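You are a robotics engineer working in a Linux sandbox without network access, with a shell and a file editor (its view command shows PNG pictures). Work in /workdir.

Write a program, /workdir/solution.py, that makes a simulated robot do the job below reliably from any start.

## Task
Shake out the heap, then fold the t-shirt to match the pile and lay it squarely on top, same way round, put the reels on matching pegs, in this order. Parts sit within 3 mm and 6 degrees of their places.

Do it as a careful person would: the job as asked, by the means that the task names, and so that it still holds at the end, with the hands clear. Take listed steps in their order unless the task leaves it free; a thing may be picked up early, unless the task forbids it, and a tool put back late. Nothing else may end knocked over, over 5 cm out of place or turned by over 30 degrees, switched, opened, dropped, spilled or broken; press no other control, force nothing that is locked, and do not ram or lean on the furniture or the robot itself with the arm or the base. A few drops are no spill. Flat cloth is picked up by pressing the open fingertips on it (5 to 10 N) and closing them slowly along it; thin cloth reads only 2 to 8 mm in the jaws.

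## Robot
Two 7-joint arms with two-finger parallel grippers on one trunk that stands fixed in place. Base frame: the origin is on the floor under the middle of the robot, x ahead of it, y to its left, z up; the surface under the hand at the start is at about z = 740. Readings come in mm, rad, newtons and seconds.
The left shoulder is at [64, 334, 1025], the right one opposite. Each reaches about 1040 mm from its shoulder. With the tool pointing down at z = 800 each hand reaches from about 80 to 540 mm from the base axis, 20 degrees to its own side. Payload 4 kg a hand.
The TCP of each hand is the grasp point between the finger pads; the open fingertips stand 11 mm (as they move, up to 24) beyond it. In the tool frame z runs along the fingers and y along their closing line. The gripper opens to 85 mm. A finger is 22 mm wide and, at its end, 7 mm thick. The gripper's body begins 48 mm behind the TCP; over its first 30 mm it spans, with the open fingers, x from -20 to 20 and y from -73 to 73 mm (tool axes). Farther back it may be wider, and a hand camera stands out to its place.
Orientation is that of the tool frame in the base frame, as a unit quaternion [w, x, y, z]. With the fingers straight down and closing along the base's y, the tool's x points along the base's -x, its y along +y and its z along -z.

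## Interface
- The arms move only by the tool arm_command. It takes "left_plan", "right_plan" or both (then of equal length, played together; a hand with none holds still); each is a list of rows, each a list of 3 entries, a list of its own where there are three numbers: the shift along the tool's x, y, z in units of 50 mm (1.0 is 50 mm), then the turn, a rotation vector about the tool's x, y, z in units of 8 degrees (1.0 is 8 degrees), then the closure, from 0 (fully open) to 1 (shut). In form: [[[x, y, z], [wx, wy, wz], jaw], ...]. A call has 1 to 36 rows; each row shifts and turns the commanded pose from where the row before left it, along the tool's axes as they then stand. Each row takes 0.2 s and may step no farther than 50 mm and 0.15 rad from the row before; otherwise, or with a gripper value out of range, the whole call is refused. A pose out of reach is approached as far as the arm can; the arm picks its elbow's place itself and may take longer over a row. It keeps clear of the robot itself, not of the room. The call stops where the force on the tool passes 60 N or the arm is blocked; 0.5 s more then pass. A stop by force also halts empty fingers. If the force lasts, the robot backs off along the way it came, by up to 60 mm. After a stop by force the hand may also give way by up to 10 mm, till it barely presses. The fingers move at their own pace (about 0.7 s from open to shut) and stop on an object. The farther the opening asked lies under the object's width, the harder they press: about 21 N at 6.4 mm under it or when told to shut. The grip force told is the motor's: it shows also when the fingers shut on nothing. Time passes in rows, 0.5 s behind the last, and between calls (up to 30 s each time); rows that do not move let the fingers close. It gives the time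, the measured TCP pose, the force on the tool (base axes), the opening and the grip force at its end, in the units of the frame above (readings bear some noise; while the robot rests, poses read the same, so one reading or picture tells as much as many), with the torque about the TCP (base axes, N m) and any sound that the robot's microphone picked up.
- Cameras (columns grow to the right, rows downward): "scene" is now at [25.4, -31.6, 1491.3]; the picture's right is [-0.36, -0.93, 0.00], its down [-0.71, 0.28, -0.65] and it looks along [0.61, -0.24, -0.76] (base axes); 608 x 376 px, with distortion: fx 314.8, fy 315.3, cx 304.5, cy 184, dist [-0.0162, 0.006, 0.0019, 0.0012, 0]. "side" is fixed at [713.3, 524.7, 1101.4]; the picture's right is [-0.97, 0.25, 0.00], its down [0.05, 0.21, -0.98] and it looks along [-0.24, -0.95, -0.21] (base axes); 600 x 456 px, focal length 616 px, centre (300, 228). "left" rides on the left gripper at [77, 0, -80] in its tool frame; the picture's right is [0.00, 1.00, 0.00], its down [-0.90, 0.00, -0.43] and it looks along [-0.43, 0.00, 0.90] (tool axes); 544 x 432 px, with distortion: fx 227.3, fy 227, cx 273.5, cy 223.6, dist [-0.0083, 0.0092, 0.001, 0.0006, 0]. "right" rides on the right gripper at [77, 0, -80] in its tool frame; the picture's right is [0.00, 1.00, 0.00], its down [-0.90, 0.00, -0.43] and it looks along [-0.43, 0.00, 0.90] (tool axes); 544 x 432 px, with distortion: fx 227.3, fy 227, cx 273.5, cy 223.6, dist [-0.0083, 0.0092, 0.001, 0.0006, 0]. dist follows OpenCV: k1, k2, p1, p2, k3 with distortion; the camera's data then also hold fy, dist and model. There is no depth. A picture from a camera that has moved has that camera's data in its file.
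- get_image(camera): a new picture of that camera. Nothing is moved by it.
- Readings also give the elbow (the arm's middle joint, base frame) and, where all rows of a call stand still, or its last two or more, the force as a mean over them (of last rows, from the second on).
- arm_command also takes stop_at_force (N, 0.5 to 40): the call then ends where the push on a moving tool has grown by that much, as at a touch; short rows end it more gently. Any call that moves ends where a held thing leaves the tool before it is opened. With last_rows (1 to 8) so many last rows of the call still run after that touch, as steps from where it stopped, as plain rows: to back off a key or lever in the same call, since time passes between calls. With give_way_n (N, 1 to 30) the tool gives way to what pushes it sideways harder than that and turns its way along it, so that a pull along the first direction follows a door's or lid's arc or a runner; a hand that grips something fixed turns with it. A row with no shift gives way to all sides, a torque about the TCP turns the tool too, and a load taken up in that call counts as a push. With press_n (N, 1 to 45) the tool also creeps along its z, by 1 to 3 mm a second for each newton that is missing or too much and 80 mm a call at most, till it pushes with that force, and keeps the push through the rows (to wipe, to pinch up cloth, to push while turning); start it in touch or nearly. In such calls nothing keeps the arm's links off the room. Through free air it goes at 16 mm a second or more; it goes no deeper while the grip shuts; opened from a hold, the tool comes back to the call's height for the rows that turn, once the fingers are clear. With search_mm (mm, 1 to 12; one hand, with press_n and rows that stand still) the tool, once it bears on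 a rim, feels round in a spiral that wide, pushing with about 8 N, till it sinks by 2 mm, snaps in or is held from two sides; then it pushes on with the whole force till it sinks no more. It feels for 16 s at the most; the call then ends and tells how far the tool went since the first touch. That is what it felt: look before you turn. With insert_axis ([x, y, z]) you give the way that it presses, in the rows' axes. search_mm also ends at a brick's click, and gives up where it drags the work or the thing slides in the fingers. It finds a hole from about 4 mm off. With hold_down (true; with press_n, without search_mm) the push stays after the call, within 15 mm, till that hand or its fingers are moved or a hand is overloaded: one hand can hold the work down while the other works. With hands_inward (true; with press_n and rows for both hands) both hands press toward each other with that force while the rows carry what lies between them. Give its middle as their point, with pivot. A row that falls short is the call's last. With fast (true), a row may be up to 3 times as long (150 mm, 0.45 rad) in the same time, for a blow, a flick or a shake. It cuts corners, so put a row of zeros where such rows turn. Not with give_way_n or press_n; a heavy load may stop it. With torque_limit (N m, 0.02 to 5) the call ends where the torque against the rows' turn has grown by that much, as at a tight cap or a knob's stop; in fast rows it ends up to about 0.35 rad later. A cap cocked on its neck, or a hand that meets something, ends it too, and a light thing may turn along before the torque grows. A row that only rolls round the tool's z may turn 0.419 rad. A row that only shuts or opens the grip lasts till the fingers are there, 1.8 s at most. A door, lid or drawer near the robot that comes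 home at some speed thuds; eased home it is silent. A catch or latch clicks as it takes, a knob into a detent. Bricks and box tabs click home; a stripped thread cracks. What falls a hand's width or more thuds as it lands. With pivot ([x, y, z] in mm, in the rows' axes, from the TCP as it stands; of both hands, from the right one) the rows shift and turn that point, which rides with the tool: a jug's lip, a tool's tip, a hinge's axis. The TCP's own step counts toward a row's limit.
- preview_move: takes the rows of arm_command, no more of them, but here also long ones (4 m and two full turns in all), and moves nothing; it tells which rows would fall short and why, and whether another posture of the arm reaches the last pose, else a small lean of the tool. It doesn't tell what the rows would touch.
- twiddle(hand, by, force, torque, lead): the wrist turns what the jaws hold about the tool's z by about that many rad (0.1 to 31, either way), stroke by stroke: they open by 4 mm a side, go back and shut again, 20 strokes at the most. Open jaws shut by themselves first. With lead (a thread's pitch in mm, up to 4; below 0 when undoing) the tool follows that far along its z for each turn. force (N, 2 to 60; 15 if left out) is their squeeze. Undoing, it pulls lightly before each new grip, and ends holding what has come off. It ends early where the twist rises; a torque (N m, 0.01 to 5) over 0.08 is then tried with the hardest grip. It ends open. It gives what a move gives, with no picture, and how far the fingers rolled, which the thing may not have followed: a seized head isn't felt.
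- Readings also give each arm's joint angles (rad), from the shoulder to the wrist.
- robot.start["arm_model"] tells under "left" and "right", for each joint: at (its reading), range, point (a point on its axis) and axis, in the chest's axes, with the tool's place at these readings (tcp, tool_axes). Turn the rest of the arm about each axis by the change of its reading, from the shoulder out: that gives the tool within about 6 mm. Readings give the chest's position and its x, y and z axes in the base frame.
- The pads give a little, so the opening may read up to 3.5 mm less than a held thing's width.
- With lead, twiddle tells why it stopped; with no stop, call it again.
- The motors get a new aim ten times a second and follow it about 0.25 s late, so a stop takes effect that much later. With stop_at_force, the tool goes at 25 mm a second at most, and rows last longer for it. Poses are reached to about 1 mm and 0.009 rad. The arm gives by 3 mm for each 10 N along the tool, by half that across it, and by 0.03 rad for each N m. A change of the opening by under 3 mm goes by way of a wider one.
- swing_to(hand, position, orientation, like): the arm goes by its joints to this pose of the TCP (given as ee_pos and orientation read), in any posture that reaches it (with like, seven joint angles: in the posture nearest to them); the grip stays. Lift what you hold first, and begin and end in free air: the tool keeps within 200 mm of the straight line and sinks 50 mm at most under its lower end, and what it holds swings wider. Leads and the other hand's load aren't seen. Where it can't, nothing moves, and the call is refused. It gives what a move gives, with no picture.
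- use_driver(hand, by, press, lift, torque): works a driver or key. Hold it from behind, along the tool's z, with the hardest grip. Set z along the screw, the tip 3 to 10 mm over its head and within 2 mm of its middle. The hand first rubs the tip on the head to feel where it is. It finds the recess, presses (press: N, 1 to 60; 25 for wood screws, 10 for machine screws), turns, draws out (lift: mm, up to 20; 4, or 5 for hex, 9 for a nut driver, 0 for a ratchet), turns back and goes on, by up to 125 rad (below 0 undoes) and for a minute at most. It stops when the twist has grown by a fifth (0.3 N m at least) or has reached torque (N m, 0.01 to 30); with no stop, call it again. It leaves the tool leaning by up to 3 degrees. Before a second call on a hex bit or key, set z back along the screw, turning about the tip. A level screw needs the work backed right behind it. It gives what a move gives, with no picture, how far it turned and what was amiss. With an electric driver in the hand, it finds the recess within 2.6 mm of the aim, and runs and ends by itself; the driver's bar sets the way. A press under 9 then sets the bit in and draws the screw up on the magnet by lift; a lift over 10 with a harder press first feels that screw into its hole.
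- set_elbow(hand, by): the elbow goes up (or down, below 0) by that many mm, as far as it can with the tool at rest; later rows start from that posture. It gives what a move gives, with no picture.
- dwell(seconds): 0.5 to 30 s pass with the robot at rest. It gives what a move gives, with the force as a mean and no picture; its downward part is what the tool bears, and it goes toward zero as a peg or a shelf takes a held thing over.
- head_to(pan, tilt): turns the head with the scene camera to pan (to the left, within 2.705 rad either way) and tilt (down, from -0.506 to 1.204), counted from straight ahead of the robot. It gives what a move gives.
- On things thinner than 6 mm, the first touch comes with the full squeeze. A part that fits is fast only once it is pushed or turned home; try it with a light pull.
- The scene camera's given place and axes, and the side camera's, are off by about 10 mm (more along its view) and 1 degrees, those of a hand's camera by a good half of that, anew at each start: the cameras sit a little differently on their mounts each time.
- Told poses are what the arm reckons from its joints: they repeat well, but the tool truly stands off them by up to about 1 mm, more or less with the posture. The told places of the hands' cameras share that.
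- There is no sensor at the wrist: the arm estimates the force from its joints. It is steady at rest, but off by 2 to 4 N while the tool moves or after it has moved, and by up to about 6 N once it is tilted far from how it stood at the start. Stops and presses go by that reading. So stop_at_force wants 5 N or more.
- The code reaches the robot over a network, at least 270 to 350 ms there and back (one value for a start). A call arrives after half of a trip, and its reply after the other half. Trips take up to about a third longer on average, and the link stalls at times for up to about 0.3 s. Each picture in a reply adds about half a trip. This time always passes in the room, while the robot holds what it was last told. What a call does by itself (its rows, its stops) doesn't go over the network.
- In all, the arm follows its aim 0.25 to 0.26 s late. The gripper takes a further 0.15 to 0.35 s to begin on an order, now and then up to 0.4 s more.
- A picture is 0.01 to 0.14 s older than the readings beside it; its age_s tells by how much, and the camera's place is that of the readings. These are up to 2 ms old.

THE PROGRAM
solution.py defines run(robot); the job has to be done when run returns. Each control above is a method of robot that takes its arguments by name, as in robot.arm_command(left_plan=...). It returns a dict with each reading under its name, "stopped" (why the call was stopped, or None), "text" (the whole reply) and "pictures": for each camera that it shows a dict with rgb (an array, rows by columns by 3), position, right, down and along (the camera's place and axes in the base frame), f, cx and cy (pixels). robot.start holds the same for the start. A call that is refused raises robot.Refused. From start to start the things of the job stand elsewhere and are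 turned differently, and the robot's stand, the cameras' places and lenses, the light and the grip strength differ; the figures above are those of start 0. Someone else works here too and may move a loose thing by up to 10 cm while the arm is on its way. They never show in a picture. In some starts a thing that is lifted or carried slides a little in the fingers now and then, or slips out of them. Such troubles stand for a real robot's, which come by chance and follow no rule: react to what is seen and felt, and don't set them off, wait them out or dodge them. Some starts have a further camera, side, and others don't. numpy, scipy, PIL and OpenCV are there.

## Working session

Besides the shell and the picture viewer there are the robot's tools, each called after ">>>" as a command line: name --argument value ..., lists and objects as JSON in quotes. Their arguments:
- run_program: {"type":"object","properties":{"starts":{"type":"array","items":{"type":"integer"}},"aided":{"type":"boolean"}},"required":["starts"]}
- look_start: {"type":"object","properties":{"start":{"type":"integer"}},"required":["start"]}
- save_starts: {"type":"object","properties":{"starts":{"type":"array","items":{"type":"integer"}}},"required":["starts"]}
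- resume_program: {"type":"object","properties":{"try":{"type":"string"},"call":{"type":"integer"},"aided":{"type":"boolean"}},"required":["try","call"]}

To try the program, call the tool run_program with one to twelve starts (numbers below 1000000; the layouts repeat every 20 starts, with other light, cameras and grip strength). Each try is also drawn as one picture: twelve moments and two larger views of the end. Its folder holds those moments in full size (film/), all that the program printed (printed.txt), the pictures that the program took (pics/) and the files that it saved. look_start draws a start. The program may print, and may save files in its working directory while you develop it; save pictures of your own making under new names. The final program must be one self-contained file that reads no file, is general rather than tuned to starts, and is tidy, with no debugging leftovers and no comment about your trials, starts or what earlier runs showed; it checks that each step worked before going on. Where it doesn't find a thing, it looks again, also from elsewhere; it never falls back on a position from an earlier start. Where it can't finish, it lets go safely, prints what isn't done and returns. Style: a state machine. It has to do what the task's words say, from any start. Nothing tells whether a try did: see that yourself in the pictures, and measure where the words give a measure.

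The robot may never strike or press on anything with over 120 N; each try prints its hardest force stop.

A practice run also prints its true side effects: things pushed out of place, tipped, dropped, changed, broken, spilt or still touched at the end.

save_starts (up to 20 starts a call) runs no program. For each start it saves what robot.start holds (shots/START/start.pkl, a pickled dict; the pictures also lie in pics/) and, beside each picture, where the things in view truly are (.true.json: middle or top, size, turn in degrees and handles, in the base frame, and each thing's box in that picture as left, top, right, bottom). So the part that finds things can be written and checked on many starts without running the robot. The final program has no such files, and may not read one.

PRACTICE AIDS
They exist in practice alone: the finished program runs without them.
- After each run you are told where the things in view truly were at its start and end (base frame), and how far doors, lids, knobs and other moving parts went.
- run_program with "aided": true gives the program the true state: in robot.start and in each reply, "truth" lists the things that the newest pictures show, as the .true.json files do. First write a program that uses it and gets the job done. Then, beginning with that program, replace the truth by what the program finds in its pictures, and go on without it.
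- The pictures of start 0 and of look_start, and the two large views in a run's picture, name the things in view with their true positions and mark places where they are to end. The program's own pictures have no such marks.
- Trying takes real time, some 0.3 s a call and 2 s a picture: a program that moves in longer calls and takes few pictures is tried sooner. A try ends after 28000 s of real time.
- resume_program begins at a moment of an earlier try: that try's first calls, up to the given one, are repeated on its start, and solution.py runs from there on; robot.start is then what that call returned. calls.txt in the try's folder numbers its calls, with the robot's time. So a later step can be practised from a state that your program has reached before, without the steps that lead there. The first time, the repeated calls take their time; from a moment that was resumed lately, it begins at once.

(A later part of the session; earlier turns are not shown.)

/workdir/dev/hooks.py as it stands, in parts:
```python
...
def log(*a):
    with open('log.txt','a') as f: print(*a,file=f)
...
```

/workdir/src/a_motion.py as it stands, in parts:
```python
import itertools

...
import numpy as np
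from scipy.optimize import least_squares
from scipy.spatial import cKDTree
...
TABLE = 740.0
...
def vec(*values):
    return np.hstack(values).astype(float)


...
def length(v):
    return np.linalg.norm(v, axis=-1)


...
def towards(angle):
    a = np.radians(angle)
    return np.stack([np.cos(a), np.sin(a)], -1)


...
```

View /workdir/v/a.png

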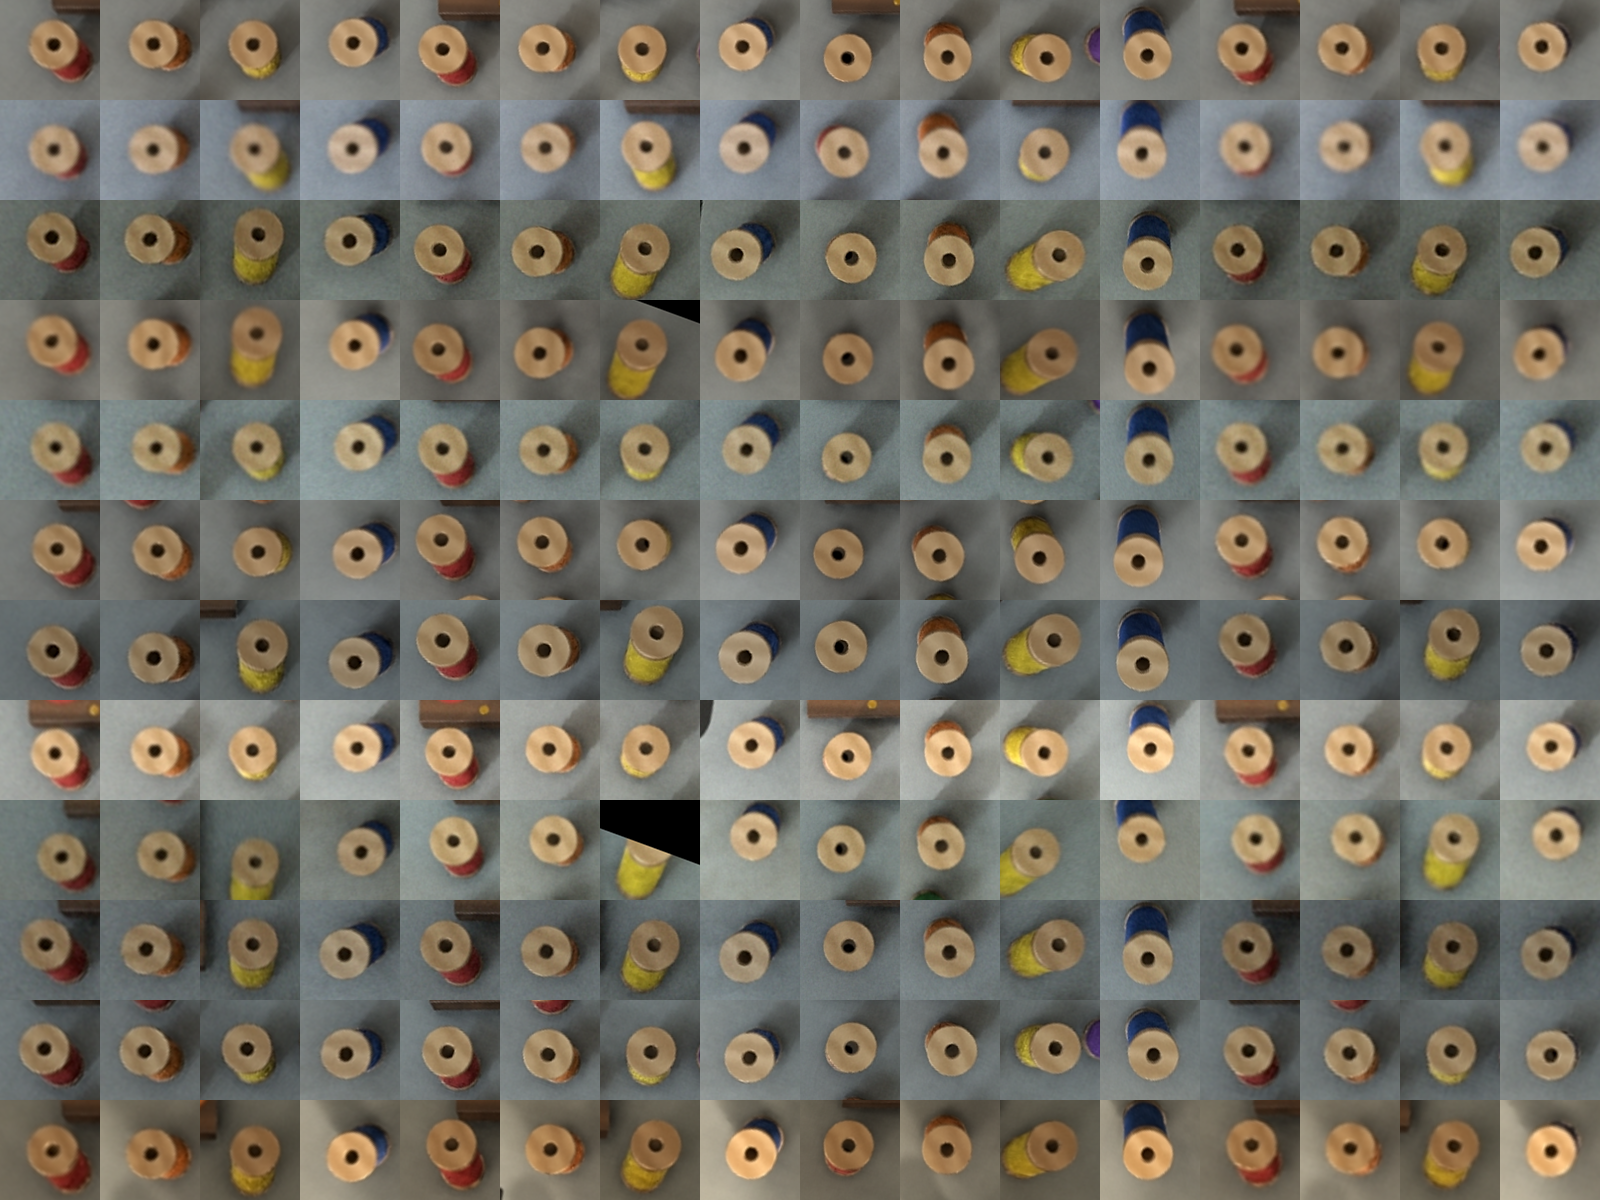

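```bash
cd /workdir/src && cat > b_vision.py <<'E'


# ---------------------------------------------------------------------------------------------
# Pictures
# ---------------------------------------------------------------------------------------------

class Grid:
    """A raster over a level patch of the base frame: rows run along x, columns along y."""

    def __init__(self, low, high, step):
        self.low, self.step = np.array(low, float), step
        self.shape = tuple(int(n) for n in (np.array(high) - self.low) // step + 1)

    @classmethod
    def around(cls, centre, reach, step):
        return cls(centre[:2] - reach, centre[:2] + reach, step)

    def places(self, cells=None):
        cells = np.moveaxis(np.indices(self.shape), 0, -1) if cells is None else cells
        return self.low + self.step * np.asarray(cells, float)

    def cells(self, places):
        return (np.asarray(places, float) - self.low) / self.step

    def sample(self, image, places):
        cells = self.cells(places).reshape(-1, 2).T
        return map_coordinates(image.astype(np.float32), cells, order=1).reshape(np.shape(places)[:-1])

    def filled(self, outline):
        corners = np.round(self.cells(outline)[:, ::-1] * 16).astype(np.int32)
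        return cv2.fillPoly(np.zeros(self.shape, np.uint8), [corners], 1, shift=4) > 0

    def outlines(self, mask, least_area):
        """Anticlockwise outlines of the mask's patches, the largest first."""
        found, _ = cv2.findContours(mask.astype(np.uint8), cv2.RETR_EXTERNAL, cv2.CHAIN_APPROX_NONE)
        found = [self.places(c[:, 0, ::-1]) for c in found]
        found = [o if area(o) > 0 else o[::-1] for o in found if abs(area(o)) > least_area]
        return sorted(found, key=area, reverse=True)


def area(outline):
    x, y = outline.T
    return (x @ np.roll(y, -1) - y @ np.roll(x, -1)) / 2


def at_height(places, z):
    places = np.asarray(places, float)
    return np.concatenate([places, np.broadcast_to(z, places.shape[:-1])[..., None]], -1)


def disc(radius):
    return cv2.getStructuringElement(cv2.MORPH_ELLIPSE, (2 * radius + 1,) * 2)


class View:
    """A picture and its camera; mount is the camera's true turn (rad) and shift off its told place."""

    def __init__(self, picture, mount=np.zeros(6)):
        self.rgb = picture["rgb"]
        self.told_place = np.array(picture["position"], float)
        self.told_axes = Rotation.from_matrix(np.array([picture[k] for k in ("right", "down", "along")]).T)
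        self.focal = vec(picture["f"], picture.get("fy", picture["f"]))
        self.centre = vec(picture["cx"], picture["cy"])
        self.distortion = np.array(picture.get("dist", np.zeros(5)), float)
        self.remount(mount)

    def remount(self, mount):
        self.axes = (self.told_axes * Rotation.from_rotvec(mount[:3])).as_matrix()
        self.place = self.told_place + self.told_axes.apply(mount[3:])

    def pixels(self, points):
        local = (points - self.place) @ self.axes
        x, y = np.moveaxis(np.clip(local[..., :2] / np.maximum(local[..., 2:], 1e-3), -2.5, 2.5), -1, 0)
        k1, k2, p1, p2, _ = self.distortion
        r2 = x * x + y * y
        gain = 1 + k1 * r2 + k2 * r2 * r2
        return self.centre + self.focal * np.stack([x * gain + 2 * p1 * x * y + p2 * (r2 + 2 * x * x),
                                                    y * gain + 2 * p2 * x * y + p1 * (r2 + 2 * y * y)], -1)

    def on_level(self, pixels, z):
        matrix = np.array([[self.focal[0], 0, self.centre[0]], [0, self.focal[1], self.centre[1]], [0, 0, 1]])
        flat = cv2.undistortPoints(np.reshape(pixels, (-1, 1, 2)).astype(float), matrix, self.distortion)
        rays = at_height(flat[:, 0], 1.0) @ self.axes.T
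        return (self.place + rays * (z - self.place[2]) / rays[:, 2:])[:, :2].reshape(np.shape(pixels))

    def read(self, image, points):
        """The image's values where these points show; zero outside of it."""
        pixels = self.pixels(points).astype(np.float32)
        grid = pixels.reshape(-1, pixels.shape[-2], 2)
        values = cv2.remap(image, grid[..., 0], grid[..., 1], cv2.INTER_LINEAR)
        return values.reshape(pixels.shape[:-1] + image.shape[2:])

    def plan(self, image, grid, z):
        """The image as seen from straight above, for things at height z."""
        return self.read(image, at_height(grid.places(), z))

    def shows(self, points):
        return self.read(np.ones(self.rgb.shape[:2], np.float32), points) > 0.99

    @functools.cached_property
    def colour(self):
        """The picture with the cast taken out that the grey table and walls show."""
        rgb = cv2.GaussianBlur(self.rgb.astype(np.float32), (0, 0), 0.6) + 5
        sample = np.log(rgb[::4, ::4].reshape(-1, 3))
        tint = sample - sample.mean(1, keepdims=True)
        grey = (sample.mean(1) > np.log(55)) & (sample.max(1) < np.log(250)) & (np.ptp(tint, axis=1) < 0.33)
        return rgb / np.exp(np.median(tint[grey], 0)).astype(np.float32) if grey.any() else rgb


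# ---------------------------------------------------------------------------------------------
# Reels and pegs
# ---------------------------------------------------------------------------------------------

REEL_RADIUS, REEL_HEIGHT = 17.0, 36.0
REEL_TOP = TABLE + REEL_HEIGHT


def is_wood(colour):
    red, green, blue = np.moveaxis(np.log(np.maximum(colour, 1)), -1, 0)
    return (red - green > 0.06) & (red - green < 0.42) & (green - blue > 0.1) & (green - blue < 0.62)


def reel_holes(view, grid, z=REEL_TOP):
    """The middles of upright reels' tops at height z: dark holes ringed with pale wood."""
    colour = view.plan(view.colour, grid, z)
    light = cv2.GaussianBlur(np.log(colour[..., 0] + colour[..., 1] + 1), (0, 0), 1.2 / grid.step)
    wood = is_wood(colour).astype(np.float32)
    ring = np.round(towards(np.arange(0, 360, 30)) * 11 / grid.step).astype(int)
    darkest = np.min([np.roll(light, r, (0, 1)) for r in ring], 0)
    wooden = np.mean([np.roll(wood, r, (0, 1)) for r in ring], 0)
    depth = np.where(wooden > 0.8, darkest - light, 0)
    peaks = (depth > 0.25) & (depth == cv2.dilate(depth, disc(int(14 / grid.step))))
    holes = []
    for hole in grid.places(np.argwhere(peaks)):
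        for _ in range(2):
            places = Grid.around(hole, 9, 0.5).places()
            value = view.read(view.colour, at_height(places, z)).sum(-1)
            distance = length(places - hole)
            rim, core = np.median(value[(distance > 7.5) & (distance < 9)]), value[distance < 4].min()
            weight = np.clip((rim - value) / (rim - core + 1e-6) - 0.3, 0, 0.4) * (distance < 8) + 1e-9
            hole = np.tensordot(weight, places, 2) / weight.sum()
        holes.append(hole)
    return np.reshape(holes, (-1, 2))


def calibrate(views, sightings):
    """The camera's mount that makes the reels' holes agree between views, and the misfit in pixels.

    sightings holds, for each view, the holes as they show with the camera where it is told to be."""
    pixels = [view.pixels(at_height(holes, REEL_TOP)) for view, holes in zip(views, sightings)]
    marks = max(sightings, key=len)
    pairs = [cKDTree(marks).query(holes) for holes in sightings]
    pairs = [(seen[gap < 24], index[gap < 24]) for seen, (gap, index) in zip(pixels, pairs)]
    slack = vec([np.radians(0.8)] * 3, [8.0] * 3)

    def misfit(values):
        points = at_height(values[6:].reshape(-1, 2), REEL_TOP)
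        for view in views:
            view.remount(values[:6] * slack)
        errors = [(view.pixels(points[index]) - seen).ravel() for view, (seen, index) in zip(views, pairs)]
        return vec(*errors, 0.3 * values[:6])

    fit = least_squares(misfit, vec(np.zeros(6), marks.ravel()), loss="soft_l1", f_scale=0.5, max_nfev=25)
    return fit.x[:6] * slack, np.sqrt(np.mean(misfit(fit.x) ** 2))
E
sed -i 's/^import itertools/import functools\nimport itertools/; s/^from scipy.optimize/from scipy.ndimage import map_coordinates\nfrom scipy.optimize/' a_motion.py
cat > /workdir/dev/P.py <<'E'
import glob,pickle,time,sys
for f in sorted(glob.glob('/workdir/src/[a-z]_*.py')): exec(compile(open(f).read(),f,'exec'))
def load(f): return pickle.load(open(glob.glob(f)[0] if '*' in f else f,'rb'))
def tr(d,name): return [t for t in d['truth'] or [] if name in t['name']]
def mosaic(ims,cols,out):
    h=max(i.shape[0] for i in ims); w=max(i.shape[1] for i in ims); o=np.zeros((h*((len(ims)-1)//cols+1),w*cols,3),np.uint8)
    for k,i in enumerate(ims): o[k//cols*h:k//cols*h+i.shape[0],k%cols*w:k%cols*w+i.shape[1]]=i
    cv2.imwrite(out,o[:,:,::-1])
E
cd /workdir; cat > /tmp/t.py <<'E'
import sys; sys.path.insert(0,'/workdir/dev')
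from P import *
M={}
for run in [f'008_start{s}' for s in range(12)]+[f'007_start{s}' for s in (12,15,17,19)]:
    ds=[load(f) for f in sorted(glob.glob(f'runs/{run}/p0[1-4]*.pkl'))]
    T=np.array([t['centre'][:2] for t in tr(ds[0],'reel')]); t0=time.time()
    g=Grid((350,-680),(900,-300),1.5); vs=[View(d['pic']) for d in ds]; S=[reel_holes(v,g) for v in vs]; t1=time.time()
    m,res=calibrate(vs,S); t2=time.time(); M[run]=m
    E=[]
    for v in vs:
        h=reel_holes(v,g); dd,i=cKDTree(T).query(h); E.append(h-T[i])
    E=np.vstack(E)
    print(run,[len(s) for s in S],np.round(np.degrees(m[:3]),2),np.round(m[3:],1),'px',round(res,2),'mean',E.mean(0).round(1),'sd',E.std(0).round(1),'max',length(E).max().round(1),round(t1-t0,2),round(t2-t1,2))
pickle.dump(M,open('dev/mounts.pkl','wb'))
E
python3 /tmp/t.py
```

```text
008_start0 [6, 6, 6, 6] [-0.11  0.28 -0.39] [ 4.2 -0.8 -2.1] px 0.08 mean [-0.1  1.3] sd [0.3 0.4] max 2.0 0.09 0.05
008_start1 [6, 6, 6, 6] [0.13 0.47 0.24] [0.3 2.6 0.8] px 0.18 mean [-0.6  1.5] sd [0.5 0.9] max 3.2 0.07 0.05
008_start2 [6, 6, 6, 6] [0.49 0.73 0.04] [ 2.5 -2.3  6.7] px 0.12 mean [ 0.5 -0.2] sd [0.7 0.7] max 1.7 0.07 0.06
008_start3 [6, 6, 6, 6] [0.57 0.59 0.57] [ 2.9 -0.1  6.6] px 0.12 mean [-0.3 -0.2] sd [0.3 0.2] max 0.8 0.07 0.06
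008_start4 [6, 6, 6, 6] [-0.31  0.52  0.29] [ 2.2 -0.9  1. ] px 0.08 mean [-1.  0.] sd [0.4 0.6] max 1.6 0.07 0.05
008_start5 [6, 6, 6, 6] [0.15 0.13 0.23] [3.9 4.1 7.9] px 0.12 mean [-0.7  0.9] sd [0.3 0.4] max 1.8 0.07 0.05
008_start6 [6, 6, 6, 6] [-0.3  -0.12  1.34] [ 0.2 -0.  16.9] px 0.16 mean [-0.6 -0.6] sd [1.2 1.2] max 3.4 0.07 0.07
008_start7 [6, 6, 6, 6] [-0.35 -0.29  0.61] [ 3.4  1.1 -6.6] px 0.1 mean [-0.9  0.9] sd [0.4 0.4] max 2.2 0.07 0.05
008_start8 [6, 5, 6, 6] [-0.77 -0.64  0.02] [ 4.1  4.6 -4.7] px 0.25 mean [0.9 0.1] sd [0.4 0.4] max 1.6 0.07 0.06
008_start9 [6, 6, 6, 6] [ 0.13  0.26 -0.72] [-0.9 -2.2  8.9] px 0.1 mean [ 0.5 -0. ] sd [0.6 0.6] max 1.6 0.07 0.04
008_start10 [6, 6, 6, 6] [-0.33  0.09 -0.26] [-1.8 -4.5  5.6] px 0.09 mean [0.1 0.2] sd [0.9 0.8] max 1.9 0.08 0.05
008_start11 [6, 6, 6, 6] [0.11 0.29 0.07] [-2.3  1.6  6. ] px 0.12 mean [-0.5 -0.8] sd [0.3 0.3] max 1.5 0.07 0.04
007_start12 [6, 6, 6, 6] [-0.7  -0.09 -0.1 ] [ 2.3  3.7 -1.6] px 0.51 mean [-1.1 -0. ] sd [0.9 1.1] max 3.3 0.08 0.06
007_start15 [6, 6, 6, 6] [0.6  0.89 0.38] [-0.5  1.6  3.4] px 0.14 mean [-0.2  0. ] sd [0.3 0.6] max 1.2 0.07 0.05
007_start17 [6, 6, 6, 6] [0.13 0.15 0.79] [ 4.3 -4.5 -0.5] px 0.16 mean [-0.7  0.5] sd [0.4 0.4] max 1.8 0.08 0.07
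007_start19 [6, 6, 6, 5] [ 0.41 -0.13  0.35] [ 0.9 -3.8 -2.1] px 0.1 mean [-1.  -0.8] sd [0.3 0.5] max 1.9 0.07 0.06
```

```bash
cd /workdir; python3 - <<'E'
s=open('src/b_vision.py').read()
s=s.replace('''mount is the camera's true turn (rad) and shift off its told place."""

    def __init__(self, picture, mount=np.zeros(6)):''','''mount is how far the camera's turn (rad), place and zoom are off."""

    def __init__(self, picture, mount=np.zeros(7)):''')
s=s.replace('self.focal = vec(picture["f"]','self.told_focal = vec(picture["f"]')
s=s.replace('self.told_axes.apply(mount[3:])','self.told_axes.apply(mount[3:6])\n        self.focal = self.told_focal * (1 + mount[6])')
s=s.replace('[8.0] * 3)','[6.0] * 3, 0.015)').replace('values[6:]','values[7:]').replace('values[:6]','values[:7]').replace('vec(np.zeros(6), marks','vec(np.zeros(7), marks').replace('fit.x[:6]','fit.x[:7]').replace('0.3 * values','0.15 * values')
open('src/b_vision.py','w').write(s)
E
sed -i 's/np.round(m\[3:\],1)/np.round(m[3:6],1),round(m[6]*100,1)/' /tmp/t.py; python3 /tmp/t.py; cp /tmp/t.py dev/calib_all.py
```

```text
008_start0 [6, 6, 6, 6] [-0.01  0.29 -0.44] [ 4.1 -0.4 -3.2] 0.7 px 0.07 mean [-0.1  1.2] sd [0.4 0.6] max 2.2 0.09 0.07
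008_start1 [6, 6, 6, 6] [0.17 0.46 0.27] [0.2 2.8 0.4] 0.4 px 0.17 mean [-0.6  1.5] sd [0.6 0.9] max 3.2 0.07 0.05
008_start2 [6, 6, 6, 6] [ 0.55  0.76 -0.02] [ 2.4 -2.1  6.3] 0.4 px 0.1 mean [ 0.5 -0.2] sd [0.7 0.7] max 1.7 0.07 0.07
008_start3 [6, 6, 6, 6] [0.58 0.58 0.61] [ 2.9 -0.1  6.6] 0.1 px 0.11 mean [-0.3 -0.2] sd [0.4 0.1] max 0.9 0.07 0.07
008_start4 [6, 6, 6, 6] [-0.31  0.51  0.31] [ 2.2 -0.9  0.9] 0.1 px 0.07 mean [-1.  0.] sd [0.4 0.6] max 1.6 0.07 0.04
008_start5 [6, 6, 6, 6] [0.25 0.12 0.26] [3.9 4.4 7.2] 0.7 px 0.1 mean [-0.7  0.9] sd [0.4 0.2] max 1.4 0.07 0.07
008_start6 [6, 6, 6, 6] [-0.2  -0.16  1.42] [ 0.3  0.3 16.2] 0.6 px 0.12 mean [-0.6 -0.7] sd [1.3 1.2] max 3.5 0.08 0.07
008_start7 [6, 6, 6, 6] [-0.29 -0.35  0.7 ] [ 3.6  1.3 -7.3] 0.5 px 0.09 mean [-0.9  0.8] sd [0.5 0.5] max 2.4 0.08 0.06
008_start8 [6, 5, 6, 6] [-0.94 -0.65  0.15] [ 4.1  4.  -2.6] -1.3 px 0.22 mean [0.9 0.1] sd [0.7 0.7] max 2.6 0.07 0.08
008_start9 [6, 6, 6, 6] [ 0.19  0.29 -0.81] [-1.1 -2.   8.5] 0.4 px 0.09 mean [ 0.5 -0.1] sd [0.6 0.7] max 1.7 0.07 0.06
008_start10 [6, 6, 6, 6] [-0.36  0.12 -0.32] [-1.9 -4.6  6. ] -0.2 px 0.09 mean [0.  0.2] sd [0.9 0.9] max 2.0 0.08 0.05
008_start11 [6, 6, 6, 6] [0.12 0.3  0.06] [-2.3  1.6  6.1] -0.0 px 0.11 mean [-0.5 -0.8] sd [0.3 0.3] max 1.5 0.07 0.06
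007_start12 [6, 6, 6, 6] [-0.8  -0.75  1.55] [ 4.1  2.9 -5.4] 4.5 px 0.38 mean [-0.1  1. ] sd [4.4 1.8] max 7.8 0.08 0.08
007_start15 [6, 6, 6, 6] [0.6  0.84 0.55] [-0.4  1.6  2.8] 0.6 px 0.12 mean [-0.1  0.2] sd [0.4 0.4] max 0.9 0.07 0.07
007_start17 [6, 6, 6, 6] [0.1  0.11 0.92] [ 4.4 -4.6 -0.5] 0.1 px 0.16 mean [-0.7  0.5] sd [0.5 0.4] max 2.0 0.08 0.07
007_start19 [6, 6, 6, 5] [ 0.39 -0.1   0.32] [ 0.8 -3.9 -1.5] -0.5 px 0.09 mean [-1.1 -0.8] sd [0.4 0.5] max 2.1 0.07 0.07
```

```bash
cd /workdir; python3 - <<'E'
s=open('src/b_vision.py').read()
s=s.replace('''mount is how far the camera's turn (rad), place and zoom are off."""

    def __init__(self, picture, mount=np.zeros(7)):''','''mount is the camera's true turn (rad) and shift off its told place."""

    def __init__(self, picture, mount=np.zeros(6)):''')
s=s.replace('self.told_focal = vec(picture["f"]','self.focal = vec(picture["f"]')
s=s.replace('self.told_axes.apply(mount[3:6])\n        self.focal = self.told_focal * (1 + mount[6])','self.told_axes.apply(mount[3:])')
s=s.replace('[6.0] * 3, 0.015)','[6.0] * 3)').replace('values[7:]','values[6:]').replace('values[:7]','values[:6]').replace('vec(np.zeros(7), marks','vec(np.zeros(6), marks').replace('fit.x[:7]','fit.x[:6]').replace('0.15 * values','0.2 * values')
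open('src/b_vision.py','w').write(s)
E
cat > /tmp/t2.py <<'E'
import sys; sys.path.insert(0,'/workdir/dev')
from P import *
for run in [f'008_start{s}' for s in range(12)]:
    ds=[load(f) for f in sorted(glob.glob(f'runs/{run}/p0[1-4]*.pkl'))]
    T=np.array([t['centre'][:2] for t in tr(ds[0],'reel')])
    g=Grid((350,-680),(900,-300),1.5); vs=[View(d['pic']) for d in ds]; S=[reel_holes(v,g) for v in vs]
    px=[v.pixels(at_height(h,776.)) for v,h in zip(vs,S)]; idx=[cKDTree(T).query(h)[1] for h in S]
    def f(x,free):
        for v in vs: v.remount(x[:6]*vec([.01]*3,[1]*3))
        P=at_height(x[7:].reshape(-1,2) if free else T+x[7:9],776+x[6])
        return vec(*[(v.pixels(P[i])-p).ravel() for v,i,p in zip(vs,idx,px)])
    for free in (1,0):
        r=least_squares(f,vec(np.zeros(7),T.ravel() if free else (0,0)),args=(free,)); print(run,r.x[:7].round(1),np.sqrt(np.mean(r.fun**2)).round(2),end='  ')
    print()
E
python3 /tmp/t2.py; sed -i 's/,round(m\[6\]\*100,1)//' dev/calib_all.py; python3 dev/calib_all.py >/dev/null
```

```text
008_start0 [-0.2  0.4 -0.3  4.3 -0.5 -3.5  0.6] 0.07  008_start0 [-0.2  0.3 -0.1  4.4 -0.4 -3.5  0.6] 0.18  
008_start1 [ 0.2  1.3 -1.1 -0.3  1.4  3.8 -2.2] 0.09  008_start1 [ 0.2  0.9 -0.4  0.3  1.7  3.1 -1.9] 0.19  
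008_start2 [ 0.9  1.5 -0.7  2.2 -2.8  7.9 -0.9] 0.09  008_start2 [ 0.6  1.3 -0.7  2.7 -3.2  6.7 -0.9] 0.22  
008_start3 [1.  0.9 1.6 3.  0.4 5.7 0.7] 0.1  008_start3 [1.  1.  1.  3.  0.1 5.8 0.4] 0.18  
008_start4 [-0.5  1.   0.2  2.1 -1.1  1.8 -0.4] 0.07  008_start4 [-0.6  0.6  1.   2.9 -0.9  0.6 -0.2] 0.27  
008_start5 [0.3 0.1 0.9 4.  4.5 7.1 0.6] 0.1  008_start5 [ 0.3  0.1  0.3  4.2  4.   8.5 -0.1] 0.24  
008_start6 [-0.5 -0.2  2.1  0.2 -0.4 18.2 -0.7] 0.1  008_start6 [-0.4  0.4  0.7 -0.5 -0.4 18.8 -1.5] 0.29  
008_start7 [-0.6 -0.5  0.9  3.5  0.8 -5.6 -0.6] 0.09  008_start7 [-0.7 -0.5  0.6  3.5  0.7 -6.2 -0.6] 0.26  
008_start8 [-1.4 -0.4 -2.1  3.2  3.  -1.6 -2.7] 0.18  008_start8 [-1.4 -1.1  0.   4.1  3.8 -2.5 -1.5] 0.25  
008_start9 [ 0.2  0.5 -1.1 -1.  -2.   8.2  0.5] 0.08  008_start9 [ 0.2  0.3 -0.6 -0.9 -1.9  9.2  0.5] 0.16  
008_start10 [-0.5  0.4 -1.1 -2.2 -4.7  6.8 -0.6] 0.08  008_start10 [-0.5 -0.4  1.  -0.9 -4.2  6.5  0.4] 0.17  
008_start11 [ 0.2  0.7 -0.5 -2.5  1.4  6.9 -0.6] 0.11  008_start11 [ 0.3  0.6 -0.  -2.6  1.6  6.6 -0.3] 0.22  
```

```bash
cd /workdir; sed -i 's/\[6.0\] \* 3)/5, 5, 10)/' src/b_vision.py; python3 dev/calib_all.py >/dev/null; cat > /tmp/t.py <<'E'
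import sys; sys.path.insert(0,'/workdir/dev')
from P import *
M=load('dev/mounts.pkl'); ims=[]
for run in ('007_start15','008_start3'):
  for f in sorted(glob.glob(f'runs/{run}/p0[2-7]_right_[cb]*.pkl'))[:6 if '007' in run else 3]:
    v=View(load(f)['pic'],M[run]); g=Grid((660,-540),(890,-370),0.5)
    im=v.plan(v.rgb,g,752)[::-1,::-1].copy()
    for x in range(660,890,20): cv2.line(im,(0,int((890-x)*2)),(340,int((890-x)*2)),(255,255,255)) if x%40==0 else 0
    for y in range(-520,-370,40): cv2.line(im,(int((-370-y)*2),0),(int((-370-y)*2),460),(255,255,255))
    cv2.putText(im,str(v.place.round()),(2,12),0,0.4,(255,0,0)); ims.append(im)
mosaic(ims,5,'v/a.png')
E
python3 /tmp/t.py
```

```text
(no output)
```

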